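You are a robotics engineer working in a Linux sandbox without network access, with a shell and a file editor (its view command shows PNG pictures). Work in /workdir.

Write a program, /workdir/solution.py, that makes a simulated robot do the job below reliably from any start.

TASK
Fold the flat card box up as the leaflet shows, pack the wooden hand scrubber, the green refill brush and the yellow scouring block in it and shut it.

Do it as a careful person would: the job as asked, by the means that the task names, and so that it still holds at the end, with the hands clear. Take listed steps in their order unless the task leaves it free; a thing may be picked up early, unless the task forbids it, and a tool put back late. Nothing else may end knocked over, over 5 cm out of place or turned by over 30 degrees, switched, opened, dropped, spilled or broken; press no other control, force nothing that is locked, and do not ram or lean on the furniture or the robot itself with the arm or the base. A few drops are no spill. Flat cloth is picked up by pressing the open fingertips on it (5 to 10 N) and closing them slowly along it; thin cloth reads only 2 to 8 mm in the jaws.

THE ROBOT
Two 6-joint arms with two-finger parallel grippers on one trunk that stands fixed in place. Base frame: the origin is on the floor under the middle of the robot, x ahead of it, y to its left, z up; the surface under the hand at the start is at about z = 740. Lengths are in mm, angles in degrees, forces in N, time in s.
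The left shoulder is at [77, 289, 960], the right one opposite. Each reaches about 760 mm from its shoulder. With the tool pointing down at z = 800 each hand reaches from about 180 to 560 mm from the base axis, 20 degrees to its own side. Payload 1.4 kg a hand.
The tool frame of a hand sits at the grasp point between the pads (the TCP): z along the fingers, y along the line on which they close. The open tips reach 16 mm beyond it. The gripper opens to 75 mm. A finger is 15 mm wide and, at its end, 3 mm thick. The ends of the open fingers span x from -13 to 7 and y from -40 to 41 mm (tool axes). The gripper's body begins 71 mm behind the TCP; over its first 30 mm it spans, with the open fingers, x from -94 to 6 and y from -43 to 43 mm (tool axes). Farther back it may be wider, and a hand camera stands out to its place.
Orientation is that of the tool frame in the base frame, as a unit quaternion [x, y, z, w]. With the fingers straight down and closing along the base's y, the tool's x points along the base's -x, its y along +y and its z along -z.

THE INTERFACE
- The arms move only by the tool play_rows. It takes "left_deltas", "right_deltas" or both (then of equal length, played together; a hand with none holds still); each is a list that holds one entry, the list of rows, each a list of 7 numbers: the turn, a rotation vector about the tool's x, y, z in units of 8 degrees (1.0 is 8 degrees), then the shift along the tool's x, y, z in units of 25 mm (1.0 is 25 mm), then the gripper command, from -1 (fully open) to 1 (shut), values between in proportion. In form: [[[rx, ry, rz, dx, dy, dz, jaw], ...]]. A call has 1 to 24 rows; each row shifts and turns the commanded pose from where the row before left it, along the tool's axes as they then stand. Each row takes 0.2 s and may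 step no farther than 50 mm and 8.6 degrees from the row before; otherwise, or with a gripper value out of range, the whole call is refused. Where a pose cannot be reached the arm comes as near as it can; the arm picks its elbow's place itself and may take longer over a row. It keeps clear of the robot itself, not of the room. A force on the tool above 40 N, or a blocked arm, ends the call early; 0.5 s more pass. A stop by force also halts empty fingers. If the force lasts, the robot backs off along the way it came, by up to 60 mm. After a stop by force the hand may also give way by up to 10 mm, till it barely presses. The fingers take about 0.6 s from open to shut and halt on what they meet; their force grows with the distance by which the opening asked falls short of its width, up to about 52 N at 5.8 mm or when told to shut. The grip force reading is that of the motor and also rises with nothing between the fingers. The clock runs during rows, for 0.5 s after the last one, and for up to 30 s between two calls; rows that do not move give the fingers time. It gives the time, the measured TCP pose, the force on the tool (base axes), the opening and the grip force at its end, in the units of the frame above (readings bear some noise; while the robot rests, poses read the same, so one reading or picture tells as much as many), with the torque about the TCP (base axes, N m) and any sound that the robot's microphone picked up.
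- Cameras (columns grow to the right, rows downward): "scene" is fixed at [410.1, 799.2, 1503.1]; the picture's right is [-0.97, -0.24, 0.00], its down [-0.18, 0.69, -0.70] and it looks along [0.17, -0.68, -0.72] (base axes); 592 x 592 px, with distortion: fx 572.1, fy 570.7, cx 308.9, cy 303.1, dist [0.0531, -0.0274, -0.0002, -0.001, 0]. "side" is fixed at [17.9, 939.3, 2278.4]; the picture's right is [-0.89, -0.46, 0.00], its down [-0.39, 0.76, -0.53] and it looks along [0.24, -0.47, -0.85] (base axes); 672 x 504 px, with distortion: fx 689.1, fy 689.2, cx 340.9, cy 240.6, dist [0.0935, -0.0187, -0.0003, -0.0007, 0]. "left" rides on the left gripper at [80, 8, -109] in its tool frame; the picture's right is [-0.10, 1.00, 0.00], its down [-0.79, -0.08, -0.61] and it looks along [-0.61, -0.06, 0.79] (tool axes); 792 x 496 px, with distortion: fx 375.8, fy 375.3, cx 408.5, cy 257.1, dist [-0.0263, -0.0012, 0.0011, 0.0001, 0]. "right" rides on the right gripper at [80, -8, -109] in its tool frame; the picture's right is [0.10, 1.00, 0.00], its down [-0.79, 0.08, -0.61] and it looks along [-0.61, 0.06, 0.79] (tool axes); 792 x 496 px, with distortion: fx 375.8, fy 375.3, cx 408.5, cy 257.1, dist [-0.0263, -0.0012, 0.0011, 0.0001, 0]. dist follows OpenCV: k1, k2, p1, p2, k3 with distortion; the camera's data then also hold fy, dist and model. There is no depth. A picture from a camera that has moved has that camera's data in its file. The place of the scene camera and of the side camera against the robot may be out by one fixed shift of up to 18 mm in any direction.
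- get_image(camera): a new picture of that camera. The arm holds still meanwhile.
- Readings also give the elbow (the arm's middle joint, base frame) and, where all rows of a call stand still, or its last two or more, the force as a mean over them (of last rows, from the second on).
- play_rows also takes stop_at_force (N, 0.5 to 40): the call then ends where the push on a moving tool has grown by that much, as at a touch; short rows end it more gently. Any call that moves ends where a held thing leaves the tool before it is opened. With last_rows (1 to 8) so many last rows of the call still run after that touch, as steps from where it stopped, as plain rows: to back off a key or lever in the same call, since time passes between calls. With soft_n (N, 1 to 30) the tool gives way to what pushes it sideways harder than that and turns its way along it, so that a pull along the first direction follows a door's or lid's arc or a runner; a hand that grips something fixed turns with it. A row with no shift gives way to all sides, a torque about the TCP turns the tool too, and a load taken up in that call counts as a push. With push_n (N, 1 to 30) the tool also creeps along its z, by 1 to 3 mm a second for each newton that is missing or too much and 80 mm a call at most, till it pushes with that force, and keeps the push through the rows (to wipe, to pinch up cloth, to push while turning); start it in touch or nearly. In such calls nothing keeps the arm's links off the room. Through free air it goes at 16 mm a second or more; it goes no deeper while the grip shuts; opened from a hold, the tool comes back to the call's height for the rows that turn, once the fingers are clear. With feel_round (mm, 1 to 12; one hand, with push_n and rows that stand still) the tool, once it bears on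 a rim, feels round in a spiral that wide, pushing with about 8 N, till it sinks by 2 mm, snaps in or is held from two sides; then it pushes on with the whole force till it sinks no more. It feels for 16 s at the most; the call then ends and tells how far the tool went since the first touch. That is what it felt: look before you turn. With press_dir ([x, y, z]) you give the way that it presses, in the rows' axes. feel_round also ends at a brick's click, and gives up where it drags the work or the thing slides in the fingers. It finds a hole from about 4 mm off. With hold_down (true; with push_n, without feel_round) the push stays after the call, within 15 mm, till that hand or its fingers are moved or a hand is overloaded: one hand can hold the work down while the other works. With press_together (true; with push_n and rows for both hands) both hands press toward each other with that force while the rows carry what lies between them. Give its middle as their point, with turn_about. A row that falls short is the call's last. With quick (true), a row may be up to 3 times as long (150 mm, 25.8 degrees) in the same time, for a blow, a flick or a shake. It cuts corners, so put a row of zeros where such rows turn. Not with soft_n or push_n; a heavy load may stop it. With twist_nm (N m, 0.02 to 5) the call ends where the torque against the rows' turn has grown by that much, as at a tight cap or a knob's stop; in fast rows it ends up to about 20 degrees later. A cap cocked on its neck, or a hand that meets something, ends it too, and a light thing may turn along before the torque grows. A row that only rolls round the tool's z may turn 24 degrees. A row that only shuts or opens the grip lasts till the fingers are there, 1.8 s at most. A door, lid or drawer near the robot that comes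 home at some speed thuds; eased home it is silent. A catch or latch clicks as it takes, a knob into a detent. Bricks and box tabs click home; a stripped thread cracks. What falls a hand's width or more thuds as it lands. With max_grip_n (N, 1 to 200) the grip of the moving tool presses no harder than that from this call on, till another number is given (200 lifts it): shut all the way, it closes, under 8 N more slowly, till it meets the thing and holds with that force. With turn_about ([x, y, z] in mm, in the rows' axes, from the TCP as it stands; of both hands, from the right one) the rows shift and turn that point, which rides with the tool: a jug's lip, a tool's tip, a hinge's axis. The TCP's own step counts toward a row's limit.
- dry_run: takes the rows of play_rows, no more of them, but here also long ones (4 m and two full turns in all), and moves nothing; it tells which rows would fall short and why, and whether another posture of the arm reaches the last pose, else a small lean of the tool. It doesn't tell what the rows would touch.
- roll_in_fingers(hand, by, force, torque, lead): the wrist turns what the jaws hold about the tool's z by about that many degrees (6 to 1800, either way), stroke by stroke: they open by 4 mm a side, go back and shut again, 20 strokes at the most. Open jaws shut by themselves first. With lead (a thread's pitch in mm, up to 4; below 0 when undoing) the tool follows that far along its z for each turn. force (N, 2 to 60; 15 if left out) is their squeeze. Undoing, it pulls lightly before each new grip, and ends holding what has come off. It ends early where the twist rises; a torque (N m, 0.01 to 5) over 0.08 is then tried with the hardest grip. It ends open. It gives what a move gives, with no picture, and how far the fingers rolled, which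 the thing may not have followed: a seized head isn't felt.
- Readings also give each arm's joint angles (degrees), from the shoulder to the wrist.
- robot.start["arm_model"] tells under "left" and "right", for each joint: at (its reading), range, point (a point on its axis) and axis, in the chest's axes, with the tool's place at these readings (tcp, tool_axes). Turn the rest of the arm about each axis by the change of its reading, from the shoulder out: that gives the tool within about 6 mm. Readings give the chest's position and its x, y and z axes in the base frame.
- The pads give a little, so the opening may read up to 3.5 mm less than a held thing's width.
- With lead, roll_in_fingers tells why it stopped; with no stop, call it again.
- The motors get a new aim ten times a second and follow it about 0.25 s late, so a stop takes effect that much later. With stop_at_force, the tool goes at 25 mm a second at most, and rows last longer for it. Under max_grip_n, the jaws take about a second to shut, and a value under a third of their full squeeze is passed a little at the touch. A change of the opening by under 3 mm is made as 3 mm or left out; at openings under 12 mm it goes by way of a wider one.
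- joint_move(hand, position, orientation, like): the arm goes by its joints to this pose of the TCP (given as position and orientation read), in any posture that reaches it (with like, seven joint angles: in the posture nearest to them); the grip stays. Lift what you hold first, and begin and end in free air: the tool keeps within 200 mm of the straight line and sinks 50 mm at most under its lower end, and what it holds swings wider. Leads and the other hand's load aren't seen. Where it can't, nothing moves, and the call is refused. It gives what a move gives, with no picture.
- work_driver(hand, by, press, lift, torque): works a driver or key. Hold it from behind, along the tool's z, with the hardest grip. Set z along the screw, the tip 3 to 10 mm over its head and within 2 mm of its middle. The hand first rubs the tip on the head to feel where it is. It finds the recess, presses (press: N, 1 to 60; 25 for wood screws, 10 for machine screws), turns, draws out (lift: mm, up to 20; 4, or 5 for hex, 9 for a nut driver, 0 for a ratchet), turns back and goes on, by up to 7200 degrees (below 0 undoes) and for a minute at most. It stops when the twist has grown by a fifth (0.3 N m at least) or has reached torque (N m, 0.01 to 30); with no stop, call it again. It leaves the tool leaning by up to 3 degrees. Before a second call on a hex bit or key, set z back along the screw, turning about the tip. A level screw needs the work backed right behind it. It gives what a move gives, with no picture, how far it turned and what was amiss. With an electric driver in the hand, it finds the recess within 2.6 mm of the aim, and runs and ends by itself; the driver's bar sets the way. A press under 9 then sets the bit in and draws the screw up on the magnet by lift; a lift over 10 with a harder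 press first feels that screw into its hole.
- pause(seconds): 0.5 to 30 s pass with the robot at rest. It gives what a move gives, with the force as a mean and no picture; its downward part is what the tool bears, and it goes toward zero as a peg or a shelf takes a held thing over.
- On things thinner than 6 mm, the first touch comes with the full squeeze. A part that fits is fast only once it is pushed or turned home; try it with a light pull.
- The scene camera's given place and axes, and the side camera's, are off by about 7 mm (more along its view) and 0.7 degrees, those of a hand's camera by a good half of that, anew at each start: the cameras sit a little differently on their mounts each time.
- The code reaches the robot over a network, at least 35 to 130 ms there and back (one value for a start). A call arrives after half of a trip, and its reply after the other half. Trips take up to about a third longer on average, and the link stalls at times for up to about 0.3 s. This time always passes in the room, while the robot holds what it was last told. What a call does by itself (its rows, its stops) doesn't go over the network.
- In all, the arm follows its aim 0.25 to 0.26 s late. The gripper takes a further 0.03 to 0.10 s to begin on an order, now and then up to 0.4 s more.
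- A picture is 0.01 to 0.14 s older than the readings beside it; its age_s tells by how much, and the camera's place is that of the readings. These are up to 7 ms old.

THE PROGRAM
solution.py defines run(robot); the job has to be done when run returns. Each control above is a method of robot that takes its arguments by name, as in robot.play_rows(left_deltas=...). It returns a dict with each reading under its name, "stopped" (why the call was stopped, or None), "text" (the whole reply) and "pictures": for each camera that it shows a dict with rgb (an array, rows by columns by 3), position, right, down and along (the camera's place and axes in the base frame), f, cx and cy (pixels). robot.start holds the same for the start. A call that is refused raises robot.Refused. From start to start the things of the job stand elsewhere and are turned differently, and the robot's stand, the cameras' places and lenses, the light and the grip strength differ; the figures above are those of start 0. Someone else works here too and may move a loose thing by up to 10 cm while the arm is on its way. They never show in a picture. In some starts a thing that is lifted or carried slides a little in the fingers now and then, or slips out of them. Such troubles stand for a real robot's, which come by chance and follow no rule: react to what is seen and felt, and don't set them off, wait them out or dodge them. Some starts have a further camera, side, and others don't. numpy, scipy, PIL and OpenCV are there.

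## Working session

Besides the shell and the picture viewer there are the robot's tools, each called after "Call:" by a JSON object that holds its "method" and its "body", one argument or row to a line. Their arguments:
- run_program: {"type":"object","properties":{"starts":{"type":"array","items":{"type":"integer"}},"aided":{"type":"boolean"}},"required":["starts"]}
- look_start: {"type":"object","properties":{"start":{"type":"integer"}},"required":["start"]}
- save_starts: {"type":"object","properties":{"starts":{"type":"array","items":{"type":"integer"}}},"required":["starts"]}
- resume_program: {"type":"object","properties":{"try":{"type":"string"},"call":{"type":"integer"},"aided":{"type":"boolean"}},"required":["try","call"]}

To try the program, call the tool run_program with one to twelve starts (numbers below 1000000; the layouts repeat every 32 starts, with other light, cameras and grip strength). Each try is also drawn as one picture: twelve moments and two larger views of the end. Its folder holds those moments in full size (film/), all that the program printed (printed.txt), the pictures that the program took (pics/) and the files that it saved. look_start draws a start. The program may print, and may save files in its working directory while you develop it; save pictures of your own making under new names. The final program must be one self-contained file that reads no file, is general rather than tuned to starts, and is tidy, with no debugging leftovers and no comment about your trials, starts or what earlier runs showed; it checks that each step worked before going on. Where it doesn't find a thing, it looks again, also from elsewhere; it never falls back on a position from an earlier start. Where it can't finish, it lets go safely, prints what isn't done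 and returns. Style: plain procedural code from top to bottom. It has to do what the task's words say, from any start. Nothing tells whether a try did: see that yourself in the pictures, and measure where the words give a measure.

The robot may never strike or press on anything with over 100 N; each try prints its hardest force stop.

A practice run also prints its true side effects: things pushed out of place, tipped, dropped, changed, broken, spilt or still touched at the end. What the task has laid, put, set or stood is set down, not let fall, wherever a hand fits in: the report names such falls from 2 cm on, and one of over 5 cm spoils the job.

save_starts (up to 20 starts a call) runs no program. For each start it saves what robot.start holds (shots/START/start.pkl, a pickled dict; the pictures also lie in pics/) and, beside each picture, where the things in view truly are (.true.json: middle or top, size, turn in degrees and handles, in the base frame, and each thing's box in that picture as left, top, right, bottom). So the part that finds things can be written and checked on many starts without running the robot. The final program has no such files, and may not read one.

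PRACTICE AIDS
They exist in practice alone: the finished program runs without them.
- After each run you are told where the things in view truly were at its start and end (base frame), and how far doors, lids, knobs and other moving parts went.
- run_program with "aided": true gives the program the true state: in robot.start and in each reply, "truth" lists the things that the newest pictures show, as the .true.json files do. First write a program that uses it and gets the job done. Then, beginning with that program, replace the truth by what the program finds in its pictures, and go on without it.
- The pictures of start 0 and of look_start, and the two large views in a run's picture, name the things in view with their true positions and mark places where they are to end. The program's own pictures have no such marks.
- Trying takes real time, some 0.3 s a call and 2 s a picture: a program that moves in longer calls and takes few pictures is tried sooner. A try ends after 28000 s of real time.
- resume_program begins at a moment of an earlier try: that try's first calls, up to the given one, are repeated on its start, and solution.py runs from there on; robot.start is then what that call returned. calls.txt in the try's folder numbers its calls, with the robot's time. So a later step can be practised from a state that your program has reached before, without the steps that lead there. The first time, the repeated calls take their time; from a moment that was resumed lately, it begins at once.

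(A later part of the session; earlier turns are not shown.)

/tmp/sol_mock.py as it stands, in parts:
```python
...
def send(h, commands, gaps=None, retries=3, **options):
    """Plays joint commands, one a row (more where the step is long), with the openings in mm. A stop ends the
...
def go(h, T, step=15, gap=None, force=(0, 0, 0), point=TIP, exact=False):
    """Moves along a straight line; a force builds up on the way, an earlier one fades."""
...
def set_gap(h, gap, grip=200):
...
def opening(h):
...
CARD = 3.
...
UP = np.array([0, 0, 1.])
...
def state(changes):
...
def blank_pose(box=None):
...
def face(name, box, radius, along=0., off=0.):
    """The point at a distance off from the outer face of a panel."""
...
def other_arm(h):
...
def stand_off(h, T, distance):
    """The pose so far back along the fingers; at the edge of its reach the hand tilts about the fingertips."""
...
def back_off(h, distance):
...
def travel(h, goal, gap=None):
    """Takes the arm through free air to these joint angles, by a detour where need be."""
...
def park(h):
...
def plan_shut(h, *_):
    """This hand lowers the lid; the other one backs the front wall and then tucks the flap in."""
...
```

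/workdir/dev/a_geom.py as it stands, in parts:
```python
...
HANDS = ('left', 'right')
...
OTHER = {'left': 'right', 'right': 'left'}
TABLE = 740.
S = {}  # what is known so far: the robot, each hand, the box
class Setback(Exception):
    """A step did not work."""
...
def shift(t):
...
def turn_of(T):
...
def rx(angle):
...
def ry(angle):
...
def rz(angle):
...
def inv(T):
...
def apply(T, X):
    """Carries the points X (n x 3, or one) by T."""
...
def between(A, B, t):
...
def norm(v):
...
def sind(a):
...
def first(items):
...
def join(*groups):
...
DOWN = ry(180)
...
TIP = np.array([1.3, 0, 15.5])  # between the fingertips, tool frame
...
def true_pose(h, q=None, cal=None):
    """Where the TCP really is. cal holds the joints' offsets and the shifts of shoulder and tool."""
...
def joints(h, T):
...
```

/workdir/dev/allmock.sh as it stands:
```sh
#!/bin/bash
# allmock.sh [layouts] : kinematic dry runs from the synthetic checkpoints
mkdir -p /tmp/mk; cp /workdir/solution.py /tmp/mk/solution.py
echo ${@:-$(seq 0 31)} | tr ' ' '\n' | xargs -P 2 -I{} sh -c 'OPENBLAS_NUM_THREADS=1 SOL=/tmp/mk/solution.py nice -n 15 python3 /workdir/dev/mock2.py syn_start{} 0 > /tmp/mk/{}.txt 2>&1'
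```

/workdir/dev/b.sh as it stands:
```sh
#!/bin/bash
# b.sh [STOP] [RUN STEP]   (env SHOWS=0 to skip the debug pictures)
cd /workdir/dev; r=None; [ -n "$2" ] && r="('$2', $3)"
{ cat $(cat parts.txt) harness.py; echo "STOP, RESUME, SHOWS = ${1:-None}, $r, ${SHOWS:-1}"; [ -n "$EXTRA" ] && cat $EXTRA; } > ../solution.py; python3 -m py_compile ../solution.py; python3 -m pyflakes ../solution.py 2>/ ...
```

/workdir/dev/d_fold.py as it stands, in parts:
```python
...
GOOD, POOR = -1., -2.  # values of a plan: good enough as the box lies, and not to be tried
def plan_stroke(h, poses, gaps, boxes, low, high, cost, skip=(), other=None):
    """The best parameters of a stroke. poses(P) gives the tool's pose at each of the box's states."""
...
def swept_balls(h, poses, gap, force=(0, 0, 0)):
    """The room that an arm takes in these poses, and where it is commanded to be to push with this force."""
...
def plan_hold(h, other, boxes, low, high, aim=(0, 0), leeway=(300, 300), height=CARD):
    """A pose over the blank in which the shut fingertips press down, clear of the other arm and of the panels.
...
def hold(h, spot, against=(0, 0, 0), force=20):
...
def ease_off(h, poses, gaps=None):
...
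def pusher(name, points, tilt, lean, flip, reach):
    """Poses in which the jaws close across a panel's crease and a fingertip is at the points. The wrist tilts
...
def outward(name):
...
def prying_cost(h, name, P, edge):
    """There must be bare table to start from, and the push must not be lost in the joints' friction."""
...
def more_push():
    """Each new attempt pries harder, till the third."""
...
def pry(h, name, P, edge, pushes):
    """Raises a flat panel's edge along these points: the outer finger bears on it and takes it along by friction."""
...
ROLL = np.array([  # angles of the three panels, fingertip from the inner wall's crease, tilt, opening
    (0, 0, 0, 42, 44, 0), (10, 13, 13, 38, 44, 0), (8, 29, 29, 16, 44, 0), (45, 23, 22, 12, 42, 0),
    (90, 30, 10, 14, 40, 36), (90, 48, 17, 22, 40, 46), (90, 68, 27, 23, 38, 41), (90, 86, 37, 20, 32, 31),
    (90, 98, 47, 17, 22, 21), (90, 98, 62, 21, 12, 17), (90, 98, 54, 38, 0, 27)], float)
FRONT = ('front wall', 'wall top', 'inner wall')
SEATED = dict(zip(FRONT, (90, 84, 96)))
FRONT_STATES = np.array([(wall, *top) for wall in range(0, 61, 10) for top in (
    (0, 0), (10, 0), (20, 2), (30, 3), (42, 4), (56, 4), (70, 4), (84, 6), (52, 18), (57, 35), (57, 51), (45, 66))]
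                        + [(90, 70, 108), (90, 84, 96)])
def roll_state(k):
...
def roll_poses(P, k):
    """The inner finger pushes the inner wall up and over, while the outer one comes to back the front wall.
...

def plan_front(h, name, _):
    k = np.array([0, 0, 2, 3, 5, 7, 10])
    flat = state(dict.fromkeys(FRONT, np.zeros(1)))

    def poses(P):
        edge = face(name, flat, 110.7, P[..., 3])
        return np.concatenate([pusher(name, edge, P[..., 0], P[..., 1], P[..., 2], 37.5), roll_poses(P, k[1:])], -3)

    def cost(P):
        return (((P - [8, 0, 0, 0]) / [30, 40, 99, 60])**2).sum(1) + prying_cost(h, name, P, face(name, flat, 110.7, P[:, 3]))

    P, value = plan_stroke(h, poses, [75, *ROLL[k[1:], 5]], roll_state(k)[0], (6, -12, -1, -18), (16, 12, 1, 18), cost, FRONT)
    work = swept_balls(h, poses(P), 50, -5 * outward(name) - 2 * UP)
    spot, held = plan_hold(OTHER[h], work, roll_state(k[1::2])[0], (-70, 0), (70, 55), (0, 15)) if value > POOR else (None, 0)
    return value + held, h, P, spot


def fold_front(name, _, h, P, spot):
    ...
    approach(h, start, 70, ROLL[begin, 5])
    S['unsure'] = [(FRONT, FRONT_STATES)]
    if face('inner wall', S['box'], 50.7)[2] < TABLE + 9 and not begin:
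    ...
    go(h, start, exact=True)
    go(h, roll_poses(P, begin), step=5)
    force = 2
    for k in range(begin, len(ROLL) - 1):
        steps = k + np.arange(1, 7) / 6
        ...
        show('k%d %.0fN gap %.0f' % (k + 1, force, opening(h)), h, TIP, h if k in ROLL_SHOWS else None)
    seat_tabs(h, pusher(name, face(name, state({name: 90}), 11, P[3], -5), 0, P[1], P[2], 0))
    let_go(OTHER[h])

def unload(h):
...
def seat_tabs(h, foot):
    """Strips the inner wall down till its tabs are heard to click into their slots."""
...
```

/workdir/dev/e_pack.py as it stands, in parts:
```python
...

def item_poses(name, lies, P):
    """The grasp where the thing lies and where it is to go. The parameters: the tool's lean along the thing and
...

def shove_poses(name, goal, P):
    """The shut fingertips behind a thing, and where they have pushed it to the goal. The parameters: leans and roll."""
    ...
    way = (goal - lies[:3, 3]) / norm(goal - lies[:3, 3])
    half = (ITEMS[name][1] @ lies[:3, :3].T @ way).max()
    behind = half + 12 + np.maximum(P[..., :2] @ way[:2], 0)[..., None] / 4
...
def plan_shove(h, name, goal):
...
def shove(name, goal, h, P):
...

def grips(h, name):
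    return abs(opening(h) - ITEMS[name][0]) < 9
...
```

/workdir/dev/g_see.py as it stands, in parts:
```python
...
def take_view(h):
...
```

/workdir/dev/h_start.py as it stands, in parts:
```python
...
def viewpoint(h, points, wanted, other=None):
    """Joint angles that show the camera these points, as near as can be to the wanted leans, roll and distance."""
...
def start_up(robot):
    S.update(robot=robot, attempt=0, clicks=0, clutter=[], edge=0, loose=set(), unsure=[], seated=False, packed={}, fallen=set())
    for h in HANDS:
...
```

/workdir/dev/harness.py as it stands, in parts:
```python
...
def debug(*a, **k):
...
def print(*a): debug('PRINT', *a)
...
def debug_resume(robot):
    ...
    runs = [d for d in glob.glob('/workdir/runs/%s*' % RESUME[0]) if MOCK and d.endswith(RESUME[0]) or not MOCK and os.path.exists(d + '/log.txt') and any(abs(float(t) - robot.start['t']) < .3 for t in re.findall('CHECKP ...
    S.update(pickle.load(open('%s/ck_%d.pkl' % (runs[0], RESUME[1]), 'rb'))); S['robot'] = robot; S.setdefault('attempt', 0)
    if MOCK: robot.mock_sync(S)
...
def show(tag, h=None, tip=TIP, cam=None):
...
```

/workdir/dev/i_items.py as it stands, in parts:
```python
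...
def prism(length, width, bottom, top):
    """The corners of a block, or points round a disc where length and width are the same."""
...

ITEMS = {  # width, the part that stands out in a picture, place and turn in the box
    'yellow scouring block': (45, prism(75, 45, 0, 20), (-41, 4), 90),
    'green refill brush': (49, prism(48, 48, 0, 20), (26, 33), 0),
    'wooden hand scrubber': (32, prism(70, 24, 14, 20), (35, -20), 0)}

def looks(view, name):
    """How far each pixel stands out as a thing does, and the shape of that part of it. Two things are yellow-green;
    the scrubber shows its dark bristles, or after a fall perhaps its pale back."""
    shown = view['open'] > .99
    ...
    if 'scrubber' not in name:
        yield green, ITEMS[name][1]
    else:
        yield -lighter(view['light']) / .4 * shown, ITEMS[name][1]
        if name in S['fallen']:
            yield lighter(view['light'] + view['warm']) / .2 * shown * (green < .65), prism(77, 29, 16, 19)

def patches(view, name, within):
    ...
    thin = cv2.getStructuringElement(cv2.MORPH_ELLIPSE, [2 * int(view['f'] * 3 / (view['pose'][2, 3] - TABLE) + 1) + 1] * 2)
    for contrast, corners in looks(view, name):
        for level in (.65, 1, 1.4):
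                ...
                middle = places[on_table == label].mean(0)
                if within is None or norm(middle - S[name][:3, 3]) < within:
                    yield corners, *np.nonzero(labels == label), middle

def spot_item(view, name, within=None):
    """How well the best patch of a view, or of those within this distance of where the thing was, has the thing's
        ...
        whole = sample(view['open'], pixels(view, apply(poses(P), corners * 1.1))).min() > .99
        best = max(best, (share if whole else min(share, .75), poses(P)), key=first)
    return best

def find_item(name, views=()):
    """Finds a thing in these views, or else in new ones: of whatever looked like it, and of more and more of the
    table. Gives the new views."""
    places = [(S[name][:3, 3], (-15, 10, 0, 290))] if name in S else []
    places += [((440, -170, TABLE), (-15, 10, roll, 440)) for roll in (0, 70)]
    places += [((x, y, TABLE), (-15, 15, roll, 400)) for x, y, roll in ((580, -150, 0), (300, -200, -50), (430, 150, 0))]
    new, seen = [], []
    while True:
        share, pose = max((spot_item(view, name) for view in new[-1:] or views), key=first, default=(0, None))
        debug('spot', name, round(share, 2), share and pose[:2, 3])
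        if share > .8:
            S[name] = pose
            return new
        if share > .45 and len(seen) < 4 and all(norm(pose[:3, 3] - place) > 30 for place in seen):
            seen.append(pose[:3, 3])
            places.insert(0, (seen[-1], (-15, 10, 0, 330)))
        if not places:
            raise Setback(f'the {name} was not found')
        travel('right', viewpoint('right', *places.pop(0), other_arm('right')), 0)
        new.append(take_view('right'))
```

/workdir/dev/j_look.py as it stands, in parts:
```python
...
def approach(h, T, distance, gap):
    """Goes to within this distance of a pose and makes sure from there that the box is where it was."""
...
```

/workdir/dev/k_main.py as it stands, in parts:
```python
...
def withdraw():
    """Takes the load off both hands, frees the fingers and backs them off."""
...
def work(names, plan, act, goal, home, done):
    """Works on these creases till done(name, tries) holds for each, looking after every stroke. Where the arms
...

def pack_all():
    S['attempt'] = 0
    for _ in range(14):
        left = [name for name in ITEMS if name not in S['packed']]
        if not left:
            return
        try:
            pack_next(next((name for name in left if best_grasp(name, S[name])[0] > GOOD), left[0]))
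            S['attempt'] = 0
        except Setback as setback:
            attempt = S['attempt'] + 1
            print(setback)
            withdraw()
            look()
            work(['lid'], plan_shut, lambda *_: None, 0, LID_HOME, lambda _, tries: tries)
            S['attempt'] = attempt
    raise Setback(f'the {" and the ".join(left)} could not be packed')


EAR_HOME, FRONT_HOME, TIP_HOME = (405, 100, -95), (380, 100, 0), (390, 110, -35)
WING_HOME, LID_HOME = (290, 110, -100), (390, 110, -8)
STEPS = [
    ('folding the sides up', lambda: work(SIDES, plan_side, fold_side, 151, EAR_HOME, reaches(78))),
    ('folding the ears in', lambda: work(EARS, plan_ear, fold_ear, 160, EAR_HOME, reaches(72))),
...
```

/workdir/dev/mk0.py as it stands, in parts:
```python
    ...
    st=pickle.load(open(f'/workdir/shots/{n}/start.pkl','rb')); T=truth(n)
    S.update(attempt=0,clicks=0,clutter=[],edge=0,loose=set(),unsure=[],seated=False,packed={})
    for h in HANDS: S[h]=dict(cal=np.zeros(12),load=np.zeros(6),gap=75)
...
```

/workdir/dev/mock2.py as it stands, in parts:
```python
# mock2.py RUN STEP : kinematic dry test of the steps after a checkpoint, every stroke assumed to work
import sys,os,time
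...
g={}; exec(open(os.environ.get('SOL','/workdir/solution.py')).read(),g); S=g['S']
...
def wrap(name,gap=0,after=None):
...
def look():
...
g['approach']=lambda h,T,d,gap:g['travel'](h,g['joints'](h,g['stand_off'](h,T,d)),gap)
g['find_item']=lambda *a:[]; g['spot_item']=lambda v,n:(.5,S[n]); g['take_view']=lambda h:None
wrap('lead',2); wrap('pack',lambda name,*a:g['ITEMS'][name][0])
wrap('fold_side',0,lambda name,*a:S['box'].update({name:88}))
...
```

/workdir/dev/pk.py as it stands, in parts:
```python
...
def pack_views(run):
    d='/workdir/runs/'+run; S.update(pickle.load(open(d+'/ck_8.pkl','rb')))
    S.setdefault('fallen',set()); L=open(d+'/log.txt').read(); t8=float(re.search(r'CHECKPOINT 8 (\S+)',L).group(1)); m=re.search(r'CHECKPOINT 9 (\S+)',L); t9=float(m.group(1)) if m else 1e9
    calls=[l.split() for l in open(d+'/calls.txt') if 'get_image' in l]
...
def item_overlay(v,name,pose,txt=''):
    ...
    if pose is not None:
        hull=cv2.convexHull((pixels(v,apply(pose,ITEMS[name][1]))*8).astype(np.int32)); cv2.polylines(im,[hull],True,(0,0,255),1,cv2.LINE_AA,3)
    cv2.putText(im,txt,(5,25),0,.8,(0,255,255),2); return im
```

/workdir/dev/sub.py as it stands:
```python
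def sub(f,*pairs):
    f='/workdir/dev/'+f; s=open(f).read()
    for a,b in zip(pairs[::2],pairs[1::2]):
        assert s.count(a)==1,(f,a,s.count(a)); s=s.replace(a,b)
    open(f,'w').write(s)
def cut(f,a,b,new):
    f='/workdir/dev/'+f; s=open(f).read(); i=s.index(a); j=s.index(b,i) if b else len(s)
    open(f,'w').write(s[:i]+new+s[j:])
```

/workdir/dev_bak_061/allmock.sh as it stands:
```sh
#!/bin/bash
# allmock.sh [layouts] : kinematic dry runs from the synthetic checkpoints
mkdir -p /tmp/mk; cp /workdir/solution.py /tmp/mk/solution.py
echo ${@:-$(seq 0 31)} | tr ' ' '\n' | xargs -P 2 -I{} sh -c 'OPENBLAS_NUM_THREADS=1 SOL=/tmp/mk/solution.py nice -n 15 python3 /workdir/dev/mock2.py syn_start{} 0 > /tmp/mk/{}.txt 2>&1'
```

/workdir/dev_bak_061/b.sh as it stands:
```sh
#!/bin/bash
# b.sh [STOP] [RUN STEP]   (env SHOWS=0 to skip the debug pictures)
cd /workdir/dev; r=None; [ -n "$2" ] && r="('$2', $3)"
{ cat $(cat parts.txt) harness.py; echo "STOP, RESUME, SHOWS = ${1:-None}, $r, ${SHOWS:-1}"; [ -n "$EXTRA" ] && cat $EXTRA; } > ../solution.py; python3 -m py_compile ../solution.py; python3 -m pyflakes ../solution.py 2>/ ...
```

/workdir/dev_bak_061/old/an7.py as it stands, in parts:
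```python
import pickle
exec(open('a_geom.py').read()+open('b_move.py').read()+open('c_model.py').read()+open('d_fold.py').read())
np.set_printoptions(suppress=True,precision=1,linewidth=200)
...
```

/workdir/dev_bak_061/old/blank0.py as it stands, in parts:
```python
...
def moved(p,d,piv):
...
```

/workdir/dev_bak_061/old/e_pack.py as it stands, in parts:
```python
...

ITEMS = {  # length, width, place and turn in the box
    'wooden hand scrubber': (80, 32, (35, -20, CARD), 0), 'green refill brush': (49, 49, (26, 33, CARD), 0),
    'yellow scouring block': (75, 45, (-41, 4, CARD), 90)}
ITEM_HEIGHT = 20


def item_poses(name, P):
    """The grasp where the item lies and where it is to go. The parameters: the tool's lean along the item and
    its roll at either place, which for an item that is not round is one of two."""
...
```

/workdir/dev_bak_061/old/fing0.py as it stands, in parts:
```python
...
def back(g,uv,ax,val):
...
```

```bash
cd /workdir/dev; cat > ed.py <<'E'
from sub import *
cut('i_items.py','ITEMS = {','def looks','''ITEMS = {  # length, width, place and turn in the box
    'yellow scouring block': (75, 45, (-41, 4), 90),
    'green refill brush': (48, 48, (26, 33), 0),
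    'wooden hand scrubber': (80, 32, (35, -20), 0)}
NEAR = 220  # how far from where it was missed a thing may have fallen


''')
sub('i_items.py','''    """How far each pixel stands out as a thing does, and the shape of that part of it. Two things are yellow-green;
    the scrubber shows its dark bristles, or after a fall perhaps its pale back."""''',
'''    """How far each pixel stands out as a thing does, the shape of that part, and how far off to look for it. Two
    things are yellow-green; the scrubber shows its dark bristles, or after a fall perhaps its pale back."""''',
"yield green, ITEMS[name][1]","yield green, prism(*ITEMS[name][:2], 0, 20), np.inf",
"/ .4 * shown, ITEMS[name][1]","/ .4 * shown, prism(70, 24, 14, 20), np.inf",
"prism(77, 29, 16, 19)","prism(77, 29, 16, 19), NEAR",
"for contrast, corners in looks","for contrast, corners, reach in looks",
"if within is None or norm(middle - S[name][:3, 3]) < within:","if name not in S or norm(middle - S[name][:3, 3]) < min(reach, within):",
"within=None","within=np.inf",
"min(share, .75)","min(share, .6)")
cut('i_items.py','def find_item',None,'''def find_item(name, views=()):
    """Finds a thing in these views, or else in new ones: of whatever looked like it, and of more and more of the
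    table. One that has fallen may lie askew, so the likeliest patch near by will do. Gives the new views."""
    around = prism(100, 90, 0, 20)
    places = [(S[name][:3, 3] + around, (-15, 10, 0, 290))] if name in S else []
    places += [((440, -170, TABLE), (-15, 10, roll, 440)) for roll in (0, 70)]
    places += [((x, y, TABLE), (-15, 15, roll, 400)) for x, y, roll in ((580, -150, 0), (300, -200, -50), (430, 150, 0))]
    new, seen, likeliest = [], [], (.62, None)
    while True:
        share, pose = max((spot_item(view, name) for view in new[-1:] or views), key=first, default=(0, None))
        debug('spot', name, round(share, 2), share and pose[:2, 3])
        if share > .8:
            break
        if share and name in S['fallen'] and norm((pose - S[name])[:3, 3]) < NEAR:
            likeliest = max(likeliest, (share, pose), key=first)
        if share > .45 and len(seen) < 4 and all(norm(pose[:3, 3] - place) > 30 for place in seen):
            seen.append(pose[:3, 3])
            places.insert(0, (seen[-1] + around, (-15, 10, 0, 330)))
        if not places:
            pose = likeliest[1]
            break
        travel('right', viewpoint('right', *places.pop(0), other_arm('right')), 0)
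        new.append(take_view('right'))
    if pose is None:
        raise Setback(f'the {name} was not found')
    S[name] = pose
    return new
''')
cut('e_pack.py','def item_poses','def shove_poses','''def in_box(lies):
    return (np.abs(apply(inv(blank_pose()), lies[:3, 3])[:2]) < (90, 68)).all()


def things_distance(points, but):
    """From the outlines of the other things."""
    least = 1e3
    for name, (length, width, *_) in ITEMS.items():
        if name != but:
            radius = width / 2 * (length == width)
            X = np.abs(apply(inv(S[name]), points)[..., :2]) - [length / 2 - radius, width / 2 - radius]
            least = np.minimum(least, norm(np.maximum(X, 0)) - radius)
    return least


def wide_gap(name, lies):
    return ITEMS[name][1] + (16 if in_box(lies) else 26)


def item_poses(name, lies, P):
    """The grasp, down on what the thing lies on, there and where it is to go, and the thing's pose there. The
    parameters: the tool's lean along the thing and across it, and its roll at either place, which for a thing that is
    not round is one of two."""
    length, width, place, yaw = ITEMS[name]
    rolls = P[..., 2:] if length == width else 180. * (np.abs(P[..., 2:]) > 90)
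    height = np.abs(P[..., :1]) / 11 + wide_gap(name, lies) / 2 * np.abs(sind(P[..., 1:2]))
    grasp = shift(height * UP) @ ry(P[..., 0]) @ rx(P[..., 1]) @ DOWN @ shift(-TIP)
    packed = blank_pose() @ shift([*place, CARD]) @ rz(yaw + rolls[..., 1])
    return lies @ rz(rolls[..., 0]) @ grasp, packed @ grasp, packed


def plan_item(h, name, lies):
    gap = wide_gap(name, lies)

    def poses(P):
        take, put, _ = item_poses(name, lies, P)
        return np.concatenate([take, shift(35 * UP) @ take, shift(72 * UP) @ put, put], -3)

    def cost(P):
        tips = apply(item_poses(name, lies, P)[0], TIP + np.outer([-1, 1], [0, gap / 2 + 2, 0]))
        return (P[:, 0] / 80)**2 + (P[:, 1] / 15)**2 + np.maximum(7 - things_distance(tips, name).min(1), 0) / 4

    P, value = plan_stroke(h, poses, [gap, gap, ITEMS[name][1], ITEMS[name][1] + 12], None, (-45, -12, -180, -180),
                           (45, 12, 180, 180), cost, ['tray'])
    return value, h, P


''')
sub('e_pack.py',"(ITEMS[name][1] @ lies","(prism(*ITEMS[name][:2], 0, 20) @ lies")
cut('e_pack.py','def grips',None,'''def touch_down(h, T):
    """Lowers the hand till it bears on something. Gives its height over this pose."""
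    go(h, shift(26 * UP) @ T, step=12, exact=True)
    go(h, T, step=4, force=-4 * UP)
    height = (true_pose(h) - T)[2, 3]
    show('down %.1f gap %.1f' % (height, opening(h)), h)
    unload(h)
    return height


def check_grip(h, name):
    if opening(h) < 12:
        S['fallen'][name] = True
        S[name] = shift(apply(true_pose(h), TIP) * [1, 1, 0] + TABLE * UP)
        raise Setback(f'the {name} has slipped from the fingers')


def release(h, T):
    set_gap(h, opening(h) + 14)
    go(h, shift(70 * UP) @ T)


def take_hold(name, h, P):
    """Looks at the thing once more from close by and grips it low down. Later attempts are less particular."""
    length, width, *_ = ITEMS[name]
    particular = S['attempt'] % 4 < 2
    travel(h, joints(h, stand_off(h, item_poses(name, S[name], P)[0], 65)), 75)
    share, lies = spot_item(take_view(h), name, 25)
    debug('  glance at', name, round(share, 2), share and (lies - S[name])[:2, 3], share and turn_of(lies @ inv(S[name]))[2])
    turned = 0
    if share > .55:
        turned = wrap(2 * turn_of(lies @ inv(S[name]))[2]) / 2 * (length != width)
        S[name] = shift((lies - S[name])[:3, 3]) @ S[name] @ rz(turned)
    if abs(turned) > 15 or share <= .55 and S['attempt'] % 4 < 3:
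        raise Setback(f'the {name} is no longer where it was')
    set_gap(h, wide_gap(name, S[name]))
    if touch_down(h, item_poses(name, S[name], P)[0]) > 11 and particular:
        raise Setback(f'a finger came down on the {name}')
    send(h, [S[h]['command']] * 10, [0], max_grip_n=25)
    show('grip %.1f' % opening(h), h)
    if abs(opening(h) - width) > (4.5 if particular else 14):
        raise Setback(f'the {name} is not between the fingers')


def pack(name, h, P):
    """Takes a thing to its place in the box; if that is not ready for it, it goes back where it lay."""
    park(OTHER[h])
    take_hold(name, h, P)
    lies = S[name]
    take, put, _ = item_poses(name, lies, P)
    try:
        go(h, shift(30 * UP) @ take, step=10)
        check_grip(h, name)
        if not in_box(lies):
            travel(h, joints(h, shift(70 * UP) @ between(take, put, .3)))
            check_grip(h, name)
            approach(h, shift(72 * UP) @ put, 0, None)
            check_grip(h, name)
        _, put, S[name] = item_poses(name, lies, P)
        height = touch_down(h, put)
        check_grip(h, name)
        if height > 26:
            go(h, shift(72 * UP) @ put)
            raise Setback(f'the {name} could not be set down')
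    except Setback:
        check_grip(h, name)
        travel(h, joints(h, shift(35 * UP) @ take))
        touch_down(h, take)
        release(h, take)
        S[name] = lies
        raise
    release(h, put)
    if name in S['fallen']:
        S['fallen'][name] = False
    S['vacant'] += [lies[:3, 3]] * (not in_box(lies))
    share, _ = spot_item(take_view(h), name, 25)
    show('packed %.2f' % share, h, TIP)
    if share < .45:
        raise Setback(f'the {name} is not to be seen at its place')


def best_grasp(name, lies):
    return max((plan_item(h, name, lies) for h in HANDS), key=first)


def pack_next(name):
    """Works on a thing and tells whether it is packed. One that has fallen into the box is put right, if the fingers
    get at it. One that no hand can take as it lies is first shoved to where another one lay."""
    try:
        find_item(name)
    except Setback as setback:
        if not in_box(S[name]):
            raise
        print(f'{setback}; it was last over the box')
        return True
    value, h, P = best_grasp(name, S[name])
    debug('== pack', name, h, P, round(value, 2))
    if in_box(S[name]) and not (S['fallen'].get(name) and value > GOOD and S['attempt'] < 4):
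        return True
    ways = [goal - S[name][:3, 3] for goal in S['vacant'] if value < GOOD]
    for way in sorted((way for way in ways if 30 < norm(way) < 220), key=norm):
        if best_grasp(name, shift(way) @ S[name])[0] > max(value + .3, -1.2):
            shoving, *how = max((plan_shove(h, name, S[name][:3, 3] + way) for h in HANDS), key=first)
            debug('  shove', how, round(shoving, 2))
            if shoving > POOR:
                shove(name, S[name][:3, 3] + way, *how)
                S[name] = shift(way) @ S[name]
                return False
    if value < POOR:
        raise Setback(f'no hand can take the {name} into the box')
    pack(name, h, P)
    return True
''')
cut('k_main.py','def pack_all','EAR_HOME,','''def pack_all():
    """Takes the things in turn, the handiest first. After a setback the box is looked for, and brought back if it has
    been moved."""
    attempts = dict.fromkeys(ITEMS, 0)
    for _ in range(20):
        name = min(attempts, key=lambda name: attempts[name] - 3 * in_box(S[name]) + 1.5 * (best_grasp(name, S[name])[0] < GOOD))
        S['attempt'] = attempts[name]
        attempts[name] += 1
        try:
            if pack_next(name):
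                del attempts[name]
        except Setback as setback:
            print(setback)
            withdraw()
            look()
            if max(plan_shut(h)[0] for h in HANDS) < GOOD:
                work(['lid'], plan_shut, lambda *_: None, 0, LID_HOME, lambda _, tries: tries)
        if not attempts:
            return
    raise Setback(f'the {" and the ".join(attempts)} could not be packed')


''')
sub('h_start.py',"packed={}, fallen=set())","vacant=[], fallen={})")
sub('harness.py',"S.setdefault('attempt', 0)","S.setdefault('attempt', 0); S.setdefault('vacant', []); S.setdefault('fallen', {})")
sub('mock2.py',"g['spot_item']=lambda v,n:(.5,S[n])","g['spot_item']=lambda v,n,w=0:(.9,S[n])","wrap('pack',lambda name,*a:g['ITEMS'][name][0])","wrap('pack',lambda name,*a:g['ITEMS'][name][1])")
sub('pk.py',"S.setdefault('fallen',set())","S.setdefault('fallen',{})","apply(pose,ITEMS[name][1])","apply(pose,prism(*ITEMS[name][:2],0,20))")
E
python3 ed.py; grep -n "ITEMS\[name\]\|'packed'" *.py | grep -v "^ed\|^t1\|^pk" | cut -c1-160; ./b.sh; python3 mock2.py 061_start37 8 2>&1 | tail -20
```

```text
e_pack.py:21:    return ITEMS[name][1] + (16 if in_box(lies) else 26)
e_pack.py:28:    length, width, place, yaw = ITEMS[name]
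e_pack.py:47:    P, value = plan_stroke(h, poses, [gap, gap, ITEMS[name][1], ITEMS[name][1] + 12], None, (-45, -12, -180, -180),
e_pack.py:56:    half = (prism(*ITEMS[name][:2], 0, 20) @ lies[:3, :3].T @ way).max()
e_pack.py:103:    length, width, *_ = ITEMS[name]
i_items.py:30:        yield green, prism(*ITEMS[name][:2], 0, 20), np.inf
t5.py:9:    ITEMS[name]=(32,prism(*d),0,0); r=np.array([spot_item(v,name)[0] for v in V]); print(d,(r*100).round(),r.mean().round(3))
Traceback (most recent call last):
  File "/workdir/dev/mock2.py", line 10, in <module>
    m=Mock(int(sys.argv[1].split('start')[1]),g)
  File "/workdir/dev/mock.py", line 6, in __init__
    s.g=g; s.start=pickle.load(open(f'/workdir/shots/{n}/start.pkl','rb')); s.r=dict(s.start); s.n=0; s.rows=0
                               ~~~~^^^^^^^^^^^^^^^^^^^^^^^^^^^^^^^^^^^^^^
FileNotFoundError: [Errno 2] No such file or directory: '/workdir/shots/37/start.pkl'
```

```bash
cd /workdir/dev; sed -i "s/m=Mock(int(sys.argv\[1\].split('start')\[1\]),g)/m=Mock(int(sys.argv[1].split('start')[1])%32,g)/" mock2.py; for s in 37 10 16; do python3 mock2.py 061_start$s 8 2>&1 | tail -20 | cut -c1-150; done
```

```text
== pack yellow scouring block right [-10.9   0.1 -11.3 -19.7] -0.02
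  glance at yellow scouring block 0.9 [0. 0.] 1.7586295974007345e-15
== pack green refill brush right [-22.9  -0.3  35.   49.4] -0.08
  glance at green refill brush 0.9 [0. 0.] 7.951386703658792e-16
== pack wooden hand scrubber right [-31.7  -3.6 -20.6  19.5] -0.22
  glance at wooden hand scrubber 0.9 [0. 0.] 0.0
CHECK 9 cpu 5 rows 351
== lid 0 left [-3.1  0.1  1. ] [  0.    0.1   0.1 -29.8] -0.47
CHECK 10 cpu 7 rows 684
== pack green refill brush right [-21.8  -0.2  30.   59.9] -0.07
  glance at green refill brush 0.9 [0. 0.] 0.0
== pack wooden hand scrubber right [ -15.2    0.5 -129.   -23.6] -0.04
  glance at wooden hand scrubber 0.9 [0. 0.] 3.9668691725788144e-16
== pack yellow scouring block right [-43.1  -7.1 156.1  51.6] -1.7
  shove ['right', array([-22.5,  -3.9, -99.2])] -0.06
== pack yellow scouring block right [ -8.9  -0.3 140.6  61.5] -0.01
  glance at yellow scouring block 0.9 [0. 0.] -2.65757158608836e-19
CHECK 9 cpu 6 rows 427
== lid 0 left [-9.9  0.6  2.9] [  0.    0.1   0.1 -29.8] -0.79
CHECK 10 cpu 8 rows 764
== pack yellow scouring block right [-9.3 -0.2 -9.1  7.3] -0.01
  glance at yellow scouring block 0.9 [0. 0.] -1.81101104681009e-17
== pack green refill brush right [ -22.1    0.1 -105.3   65.4] -0.08
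  glance at green refill brush 0.9 [0. 0.] -8.145853504386319e-16
== pack wooden hand scrubber right [-15.4   0.4  16.6  59.1] -0.04
  glance at wooden hand scrubber 0.9 [0. 0.] 1.918444004435373e-15
CHECK 9 cpu 5 rows 345
== lid 0 left [-6.1  1.   1.8] [  0.    0.1   0.1 -29.8] -0.5
CHECK 10 cpu 7 rows 680
```

```bash
cd /workdir/dev; cat > ed.py <<'E'
from sub import *
cut('d_fold.py','def plan_front','    force = 2\n','''def roll_begin():
    """Where in the roll the wall is taken up, as far as it has sprung back."""
    wall, *top = (S['box'][name] for name in FRONT)
    return 6 if wall > 30 and sum(top) > 75 else 3 if wall > 35 else 0


def roll_start(P, begin):
    out = outward('front wall')
    return shift(40 * out + 7 * UP if begin else 15 * out) @ roll_poses(P, np.full(1, begin))


def plan_roll(h, name, end):
    begin, flat = roll_begin(), state(dict.fromkeys(FRONT, np.zeros(1)))
    k = np.unique(np.clip([0, 2, 3, 5, 7, 10], begin, end))

    def poses(P):
        prying = pusher(name, face(name, flat, 110.7, P[..., 3]), P[..., 0], P[..., 1], P[..., 2], 37.5)
        return np.concatenate([roll_start(P, begin) if begin else prying, roll_poses(P, k)], -3)

    def cost(P):
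        prying = prying_cost(h, name, P, face(name, flat, 110.7, P[:, 3]))
        return (((P - [8, 0, 0, 0]) / [30, 40, 99, 60])**2).sum(1) + prying * (not begin)

    P, value = plan_stroke(h, poses, [ROLL[begin, 5] if begin else 75, *ROLL[k, 5]], roll_state(np.r_[begin, k])[0],
                           (6, -12, -1, -18), (16, 12, 1, 18), cost, FRONT)
    work = swept_balls(h, poses(P), 50, -5 * outward(name) - 2 * UP)
    spot, held = plan_hold(OTHER[h], work, roll_state(k[::2])[0], (-70, 0), (70, 55), (0, 15)) if value > POOR else (None, 0)
    return value + held, h, P, spot, end


def plan_front(h, name, _):
    """Where there is no room to reach the whole roll, the wall is only raised at first: then it needs less."""
    plans = [plan_roll(h, name, ROLLED)]
    if plans[0][0] < GOOD and not roll_begin():
        value, *how = plan_roll(h, name, RAISED)
        plans.append((value + GOOD, *how))
    return max(plans, key=first)


def fold_front(name, _, h, P, spot, end):
    """Raises the front wall, rolls the inner wall over it and seats the tabs. A wall that has sprung back half rolled
    is stood up again by the outer finger."""
    out, begin = outward(name), roll_begin()
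    hold(OTHER[h], spot, (1 + more_push()) * out)
    approach(h, roll_start(P, begin)[0], 70, ROLL[begin, 5])
    start, = roll_start(P, begin)
    S['unsure'] = [(FRONT, FRONT_STATES)]
    if face('inner wall', S['box'], 50.7)[2] < TABLE + 9 and not begin:
        a = np.linspace(0, 22, 13)
        pry(h, name, P, face('inner wall', state(dict.fromkeys(FRONT, a)), 50.7, P[3]), np.interp(a, [2, 10], [10, 8]))
        go(h, stand_off(h, start, 50), gap=0)
    go(h, start, exact=True)
    go(h, roll_poses(P, begin), step=5)
''')
sub('d_fold.py',"for k in range(begin, len(ROLL) - 1):","for k in range(begin, end):",
'''    seat_tabs(h, pusher(name, face(name, state({name: 90}), 11, P[3], -5), 0, P[1], P[2], 0))
''','''    if end == ROLLED:
        seat_tabs(h, pusher(name, face(name, state({name: 90}), 11, P[3], -5), 0, P[1], P[2], 0))
    else:
        ease_off(h, roll_poses(P, np.linspace(end, 2.5, 10)), [0])
        back_off(h, 60)
        S['box'].update(zip(FRONT, (48, 10, 5)))
''',
"FRONT = ('front wall', 'wall top', 'inner wall')","RAISED, ROLLED = 4, 10\nFRONT = ('front wall', 'wall top', 'inner wall')")
sub('mk0.py',"packed={})","vacant=[],fallen={})")
E
python3 ed.py; ./b.sh;  python3 mock2.py 061_start35 3 2>&1 | cut -c1-150 | head -70
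```

```text
  in place front wall -8.46
  place [380 200   0] -1.69
  place [380 200 -16] -2.32
  place [340 200   0] -2.32
  place [420 200   0] -1.22
  place [400 220  16] -1.22
  place [420 200 -16] -1.66
  place [360 240  -8] -1.24
  place [400 240  -8] -1.24
  place [440 200  16] -1.25
  place [340 220 -24] -4.6
  route [ 380.5  156.7 -103.1] [420 200   0] [ 5.2 26.7 -9.6] [54. 50. 50. 40. 35. 36. 25. 20. 20. 27. 35. 20.]
  carry left right side [30.  -0.2 -0.1 -0.5] 4 -0.0
== front wall 0 right [11.9  5.5 -0.2  7.5] 4 -1.22
  in place front wall -3.69
  place [380 100   0] -0.24
  route [420. 200.   0.] [380 100   0] [-0.9 -0.8 -0.1] [76. 73. 63. 59. 49. 40. 36. 28. 21. 17. 14. 14.]
  carry left right side [30.   0.1  0.3  0.1] 2 -0.0
== front wall 0 right [ 8.  -0.1 -0.2 -0.1] 10 -0.24
CHECK 4 cpu 25 rows 841
  in place back wall -1.46
  place [390 110 -35] -0.19
  route [380. 100.   0.] [390 110 -35] [ 0.2 -0.5 -0.3] [25. 30. 30. 35. 35. 33. 31. 25. 25. 20. 17. 16.]
  carry left right side [30.   0.   0.   0.7] 2 -0.0
== back wall 0 left left side [ 30.  -32.5  44.7   0.4] -0.19
CHECK 5 cpu 30 rows 1085
  in place left lid wing -3.17
  place [290 130 -92] -0.72
  route [390. 110. -35.] [290 130 -92] [ 0.5 -1.  -0.7] [79. 76. 70. 67. 61. 58. 53. 50. 43. 41. 36. 24.]
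  carry left left side [30.  -2.  15.9  0.2] 4 -0.02
== left lid wing 160 left [   8.    -0.1    0.5 -212.6   37.9] -0.72
  in place right lid wing -1.7
  place [290 130 -92] -1.7
  place [ 270  170 -100] -1.1
  place [ 310  170 -100] -0.83
  route [290. 130. -92.] [ 310  170 -100] [0.2 0.3 0.6] [29. 29. 29. 33. 33. 33. 38. 38. 38. 38. 38. 41.]
  carry left left side [30.  -1.8 19.7  0.3] 2 -0.03
== right lid wing 160 right [ 16.   15.   -0.7 207.1  37.7] -0.83
CHECK 6 cpu 43 rows 1758
  in place base -2.4
  place [390 110  -8] -0.48
  route [ 310.  170. -100.] [390 110  -8] [ 0.5 -1.  -0.7] [71. 73. 69. 65. 63. 61. 62. 64. 68. 74. 82. 91.]
  carry left left side [30.  -1.8 19.7  0.3] 4 -0.03
== base 0 left left side [30.   0.1 -0.1 -0.4] -0.48
CHECK 7 cpu 54 rows 1978
== lid flap 0 left [18.  -2.3 24.3  1. ] -0.57
CHECK 8 cpu 56 rows 2194
== pack yellow scouring block right [ -9.1  -0.4 -10.4  45.1] -0.01
  glance at yellow scouring block 0.9 [0. 0.] -5.564858776771861e-16
== pack green refill brush left [-16.1  -0.1 -59.7  86.1] -0.04
  glance at green refill brush 0.9 [0. 0.] 1.4366277958579164e-15
== pack wooden hand scrubber left [ -1.5  -0.   25.8 -61.8] -0.0
  glance at wooden hand scrubber 0.9 [0. 0.] -5.643774674759066e-16
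CHECK 9 cpu 60 rows 2590
== lid 0 left [-4.7  0.2  1.4] [  0.    0.1   0.1 -29.8] -0.48
CHECK 10 cpu 62 rows 2944
```

```bash
cd /workdir
cd dev; ./b.sh; nohup ./allmock.sh 17 3 23 18 25 0 1 2 4 5 6 7 8 9 10 11 12 13 14 15 16 19 20 21 22 24 26 27 28 29 30 31 > /dev/null 2>&1 &
sleep 3; cd /workdir/dev; ./b.sh 10 061 8; tail -2 ../solution.py
```

```text
    debug(o)
STOP, RESUME, SHOWS = 10, ('061', 8), 1
```

Call:
{"method": "resume_program", "body": {
  "try": "061_start16",
  "call": 849,
  "aided": true
}}

```text
start 16: the program ran to its end; ended at 1942 s after 272 calls; force stops 1, the hardest at 40 N; side effects: none; picture: runs/062_start16/film.png
truly, at the start (base frame, mm): flat card box middle [374.0, 175.0, 741.0], turned -29.0 degrees; wooden hand scrubber middle [548.0, -228.0, 754.0], turned 21.0 degrees; flat card box inside top [374.0, 176.0, 743.0], turned -29.0 degrees; green refill brush middle [527.0, -145.0, 754.0], turned -163.0 degrees; yellow scouring block middle [500.0, -65.0, 754.0], turned 14.0 degrees; flat card box front wall middle [324.0, 84.0, 741.0], turned to -0.0 degrees (shut 90.0, open 0.0); flat card box wall top middle [310.0, 58.0, 741.0], turned to -0.0 degrees (shut 90.0, open 0.0); flat card box inner wall middle [296.0, 32.0, 741.0], turned to 0.0 degrees (shut 90.0, open 0.0); flat card box left front ear middle [216.0, 144.0, 741.0], turned to -0.0 degrees (shut 90.0, open 0.0); flat card box right front ear middle [432.0, 26.0, 741.0], turned to -0.0 degrees (shut 90.0, open 0.0); flat card box left side middle [266.0, 234.0, 741.0], turned to -0.0 degrees (shut 90.0, open 0.0); flat card box right side middle [482.0, 116.0, 741.0], turned to 0.0 degrees (shut 90.0, open 0.0); grey order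 tray middle [524.0, -146.0, 746.0], turned 17.0 degrees; flat card box back wall middle [423.0, 265.0, 741.0], turned to -0.0 degrees (shut 90.0, open 0.0); flat card box left back ear middle [315.0, 324.0, 741.0], turned to 0.0 degrees (shut 90.0, open 0.0); flat card box right back ear middle [531.0, 206.0, 741.0], turned to 0.0 degrees (shut 90.0, open 0.0)
truly, at the end (base frame, mm): flat card box middle [397.0, 102.0, 741.0], turned -8.0 degrees; wooden hand scrubber middle [435.0, 70.0, 753.0], turned -8.0 degrees; flat card box inside top [397.0, 103.0, 743.0], turned -8.0 degrees; green refill brush middle [421.0, 124.0, 753.0], turned -77.0 degrees; yellow scouring block middle [356.0, 114.0, 753.0], turned 82.0 degrees; flat card box left back ear middle [341.0, 184.0, 768.0], turned to 89.5 degrees (shut 90.0, open 0.0); flat card box back wall middle [408.0, 179.0, 768.0], turned to 87.8 degrees (shut 90.0, open 0.0); flat card box left lid wing middle [306.0, 120.0, 771.0], turned to 88.1 degrees (shut 90.0, open 0.0); flat card box right back ear middle [474.0, 165.0, 768.0], turned to 89.5 degrees (shut 90.0, open 0.0); flat card box left side middle [301.0, 116.0, 768.0], turned to 90.2 degrees (shut 90.0, open 0.0); flat card box lid middle [398.0, 109.0, 791.0], turned to 94.9 degrees (shut 90.0, open 0.0)
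truly, parts that move: flat card box front wall turns from 90 (shut) to 0 (open) degrees: -0 at the start, -0 to 90.5 on the way, 89.5 at the end; flat card box wall top turns from 90 (shut) to 0 (open) degrees: -0 at the start, -0 to 97.8 on the way, 80.7 at the end; flat card box inner wall turns from 90 (shut) to 0 (open) degrees: 0 at the start, -1.5 to 110.2 on the way, 98.5 at the end; flat card box left front ear turns from 90 (shut) to 0 (open) degrees: -0 at the start, -36.7 to 160.2 on the way, 89.6 at the end; flat card box right front ear turns from 90 (shut) to 0 (open) degrees: -0 at the start, -46.4 to 165.2 on the way, 89.6 at the end; flat card box left side turns from 90 (shut) to 0 (open) degrees: -0 at the start, -0 to 149.3 on the way, 90.2 at the end; flat card box right side turns from 90 (shut) to 0 (open) degrees: 0 at the start, 0 to 151.7 on the way, 90.1 at the end; flat card box back wall turns from 90 (shut) to 0 (open) degrees: -0 at the start, -0.9 to 90.5 on the way, 87.8 at the end
```

```bash
cd /workdir; cut -c1-170 runs/062_start16/log.txt | head -90; ls /tmp/mk/*.txt -t | head -3
```

```text
spot yellow scouring block 0 0
spot yellow scouring block 0.94 [489.3 -65.7]
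== pack yellow scouring block right [-9.3 -0.2 -9.1  7.3] -0.01
  glance at yellow scouring block 0.95 [-0.5  2. ] -0.39805218097120654
    down -2.8 gap 71.0 tip [ 115.8 -160.4    2.2] F [1. 3. 8.]
    grip 44.6 tip [ 118.2 -160.2    2.8] F [1. 2. 1.]
  ODD None stopped in row 6 (right hand): the held thing left the tool; the commanded pose is now the measured one []
PRINT the yellow scouring block has slipped from the fingers
  #1 look 0.89 at 390 109 -8 err [-6.6  1.  -0.3] LS=90 RS=90 LF=86(90) RF=89 LB=91(87) RB=91 FW=90 WT=84(81) IW=96 BW=38 LID=19 FL=45 LW=88 RW=89
spot green refill brush 0 0
spot green refill brush 0.92 [ 516.1 -146.6]
== pack green refill brush right [-21.9   0.3  40.8  56.1] -0.08
  glance at green refill brush 0 0 0
PRINT the green refill brush is no longer where it was
  #2 look 0.90 at 389 109 -8 err [-6.8  0.8 -0.3] LS=90 RS=90 LF=86(90) RF=89 LB=91(87) RB=91 FW=90 WT=84(81) IW=96 BW=37 LID=20 FL=44 LW=88 RW=87
spot wooden hand scrubber 0 0
spot wooden hand scrubber 0.95 [ 535.6 -229.6]
== pack wooden hand scrubber right [-14.7   0.8  -5.5  35.8] -0.04
  glance at wooden hand scrubber 0.88 [2.7 3.7] -0.6198555059116533
    down -3.4 gap 58.0 tip [ 186.5 -311.     2.3] F [-0. -0.  7.]
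    grip 31.3 tip [ 186.7 -311.     3.2] F [-3. -1. -0.]
  #3 glance right 37/47 at 386 110 -8 err [-10.3   2.2   0. ]
    down 0.1 gap 31.3 tip [ 29.7 -25.5   4.8] F [-1. -3.  9.]
    packed 0.00 tip [ 31.8 -26.   63.4] F [-1. -1. -1.]
PRINT the wooden hand scrubber is not to be seen at its place
  #4 look 0.92 at 391 108 -8 err [-5.2  0.3 -0.4] LS=90 RS=90 LF=86(90) RF=89 LB=91(87) RB=91 FW=90 WT=84(81) IW=96 BW=37 LID=20 FL=43 LW=87 RW=87(90)
spot wooden hand scrubber 0 0
spot wooden hand scrubber 0.62 [463.8  57.5]
spot wooden hand scrubber 0.55 [468.9  69.7]
spot wooden hand scrubber 0.62 [326.8 185.4]
spot wooden hand scrubber 0.54 [435.2  75.7]
spot wooden hand scrubber 0.63 [464.7  67.9]
spot wooden hand scrubber 0.59 [ 207.6 -186.1]
spot wooden hand scrubber 0.62 [469.5 155.8]
spot wooden hand scrubber 0.64 [482.8 164.8]
spot wooden hand scrubber 0.6 [301.8  18.5]
spot wooden hand scrubber 0.68 [463.7  70.3]
PRINT the wooden hand scrubber was not found; it was last over the box
spot yellow scouring block 0 0
spot yellow scouring block 0.6 [491.4 -66.1]
spot yellow scouring block 0.98 [491.8 -65.3]
== pack yellow scouring block right [ -9.4  -0.   62.  -13. ] -0.01
  glance at yellow scouring block 0.95 [-0.8  0.3] -0.0013995616479140118
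    down 15.6 gap 70.9 tip [ 123.2 -158.9   20.5] F [-1.  1. 14.]
PRINT a finger came down on the yellow scouring block
  #5 look 0.93 at 390 108 -8 err [-5.8  0.7 -0.4] LS=90 RS=90 LF=86(90) RF=89 LB=91(87) RB=91 FW=90 WT=84(81) IW=96 BW=37 LID=20 FL=44 LW=87 RW=87
spot green refill brush 0 0
spot green refill brush 0.92 [ 494.8 -126.3]
== pack green refill brush right [-22.    0.1 -34.7  65. ] -0.08
  glance at green refill brush 0 0 0
PRINT the green refill brush is no longer where it was
  #6 look 0.91 at 390 108 -8 err [-6.7  0.3 -0.2] LS=90 RS=90 LF=86(90) RF=89 LB=91(87) RB=91 FW=90 WT=84(81) IW=96 BW=37 LID=20 FL=44 LW=87 RW=89
spot green refill brush 0 0
spot green refill brush 0.91 [ 495.3 -126.6]
== pack green refill brush right [-22.    0.  -23.6  60.5] -0.08
  glance at green refill brush 0.92 [1.9 5.2] -4.386908722352441
    down -2.6 gap 74.9 tip [ 134.4 -217.4    3.4] F [-1. -1.  7.]
    grip 47.5 tip [ 137.7 -215.9    4.4] F [-1. -1.  1.]
  #7 glance right 36/47 at 389 111 -8 err [-6.9  3.1 -0.2]
    down 0.8 gap 47.5 tip [19.8 23.6  5.7] F [-1. -1.  9.]
    packed 0.90 tip [21.9 25.  62.8] F [-3. -6. -2.]
spot yellow scouring block 0 0
spot yellow scouring block 0.6 [491.9 -64. ]
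spot yellow scouring block 0.97 [492.2 -66.1]
== pack yellow scouring block right [ -9.5  -0.4  40.7 -26.5] -0.01
  glance at yellow scouring block 0.96 [-0.9  2.6] 0.36149135289076095
    down -2.4 gap 71.5 tip [ 116.9 -164.7    2.7] F [-2. -1.  7.]
    grip 44.6 tip [ 120.3 -162.3    3.2] F [-1. -2.  0.]
  #8 glance right 46/50 at 391 108 -8 err [-5.8  0.4  0.2]
    down 0.8 gap 44.6 tip [-43.4  -1.8   4.9] F [1. 1. 6.]
    packed 0.98 tip [-44.8  -3.5  59.9] F [-1. -1. -1.]
CHECKPOINT 9 1812.4 real 2254 cpu 25 ['197472', '116100']
== lid 0 left [-5.7  0.9  1.5] [  0.    0.1   0.1 -29.8] -0.52
  #9 glance right 56/60 at 389 110 -8 err [-7.5  2.4 -0.1]
    holds tip [ -6.4 -91.4   0.8] F [-3. -3. 20.]
  #10 glance left 50/67 at 388 107 -8 err [-8.7 -1.2 -0. ]
 [k0.3 0.4N] [k0.7 0.3N] [k1.0 0.9N] [k1.3 1.6N] [k1.7 2.5N] [k2.0 3.2N]    lid err [-7.5 12.2  0.3] LF=90 WT=81 BW=90 LID=55 tip [-1.5 34.  78.9] F [0. 3. 5.]
    k2.25 1.1N back [-0.1 -2.2 -2.3] tip [ -0.  -78.7 111.7] F [-1. -3.  2.]
    k2.50 2.5N back [-0.1 -3.2 -1.8] tip [ -0.3 -76.8 108.7] F [-2. -4.  2.]
    k2.75 2.6N back [-0.1 -3.1 -1.7] tip [  0.1 -72.6 104.3] F [-2. -4.  2.]
    k3.00 2.9N back [ 0.  -3.1 -1.6] err [-8.3  8.   0.1] LF=90 WT=81 BW=85 LID=69 FL=61 tip [  0.5 -70.7 102.5] F [-2. -3.  2.]
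    k3.25 3.5N back [ 0.1 -3.5 -1.5] tip [  0.8 -69.4  99.5] F [-2. -6.  2.]
    k3.50 4.0N back [ 0.1 -3.8 -1.4] tip [  0.3 -68.2  94. ] F [-4. -7.  2.]
    k3.75 4.8N back [ 0.2 -4.4 -1.3] tip [  0.3 -66.3  90.7] F [-3. -8.  1.]
    k4.00 5.7N back [ 0.2 -5.2 -1.3] err [-9.1  5.1  0.2] LF=90 WT=81 BW=85 LID=72 FL=91 tip [  0.3 -63.1  87.3] F [-3. -9.  2.]
    k4.25 5.8N back [ 0.3 -5.3 -1.4] tip [  0.1 -62.6  82.5] F [-2. -7.  3.]
    k4.50 5.4N back [ 0.4 -5.  -1.7] tip [  0.4 -62.5  76.7] F [-3. -5.  2.]
    k4.75 5.4N back [ 0.5 -4.9 -1.8] tip [  0.2 -64.3  69.1] F [-4. -7.  1.]
    k5.00 5.2N back [ 0.5 -4.7 -1.8] err [-9.   5.2  0.2] LF=90 WT=81 BW=86 LID=80 FL=104 tip [  0.2 -64.8  61.9] F [-1. -5.  2.]
 [k5.4 4.3N] [k5.6 4.1N] [k5.8 3.1N] [k6.0 2.8N]    lid err [-9.   5.1  0.3] WT=81 BW=88 LID=95 tip [-2.5 26.5 55.9] F [3. 2. 1.]
/tmp/mk/31.txt
/tmp/mk/29.txt
/tmp/mk/30.txt
```

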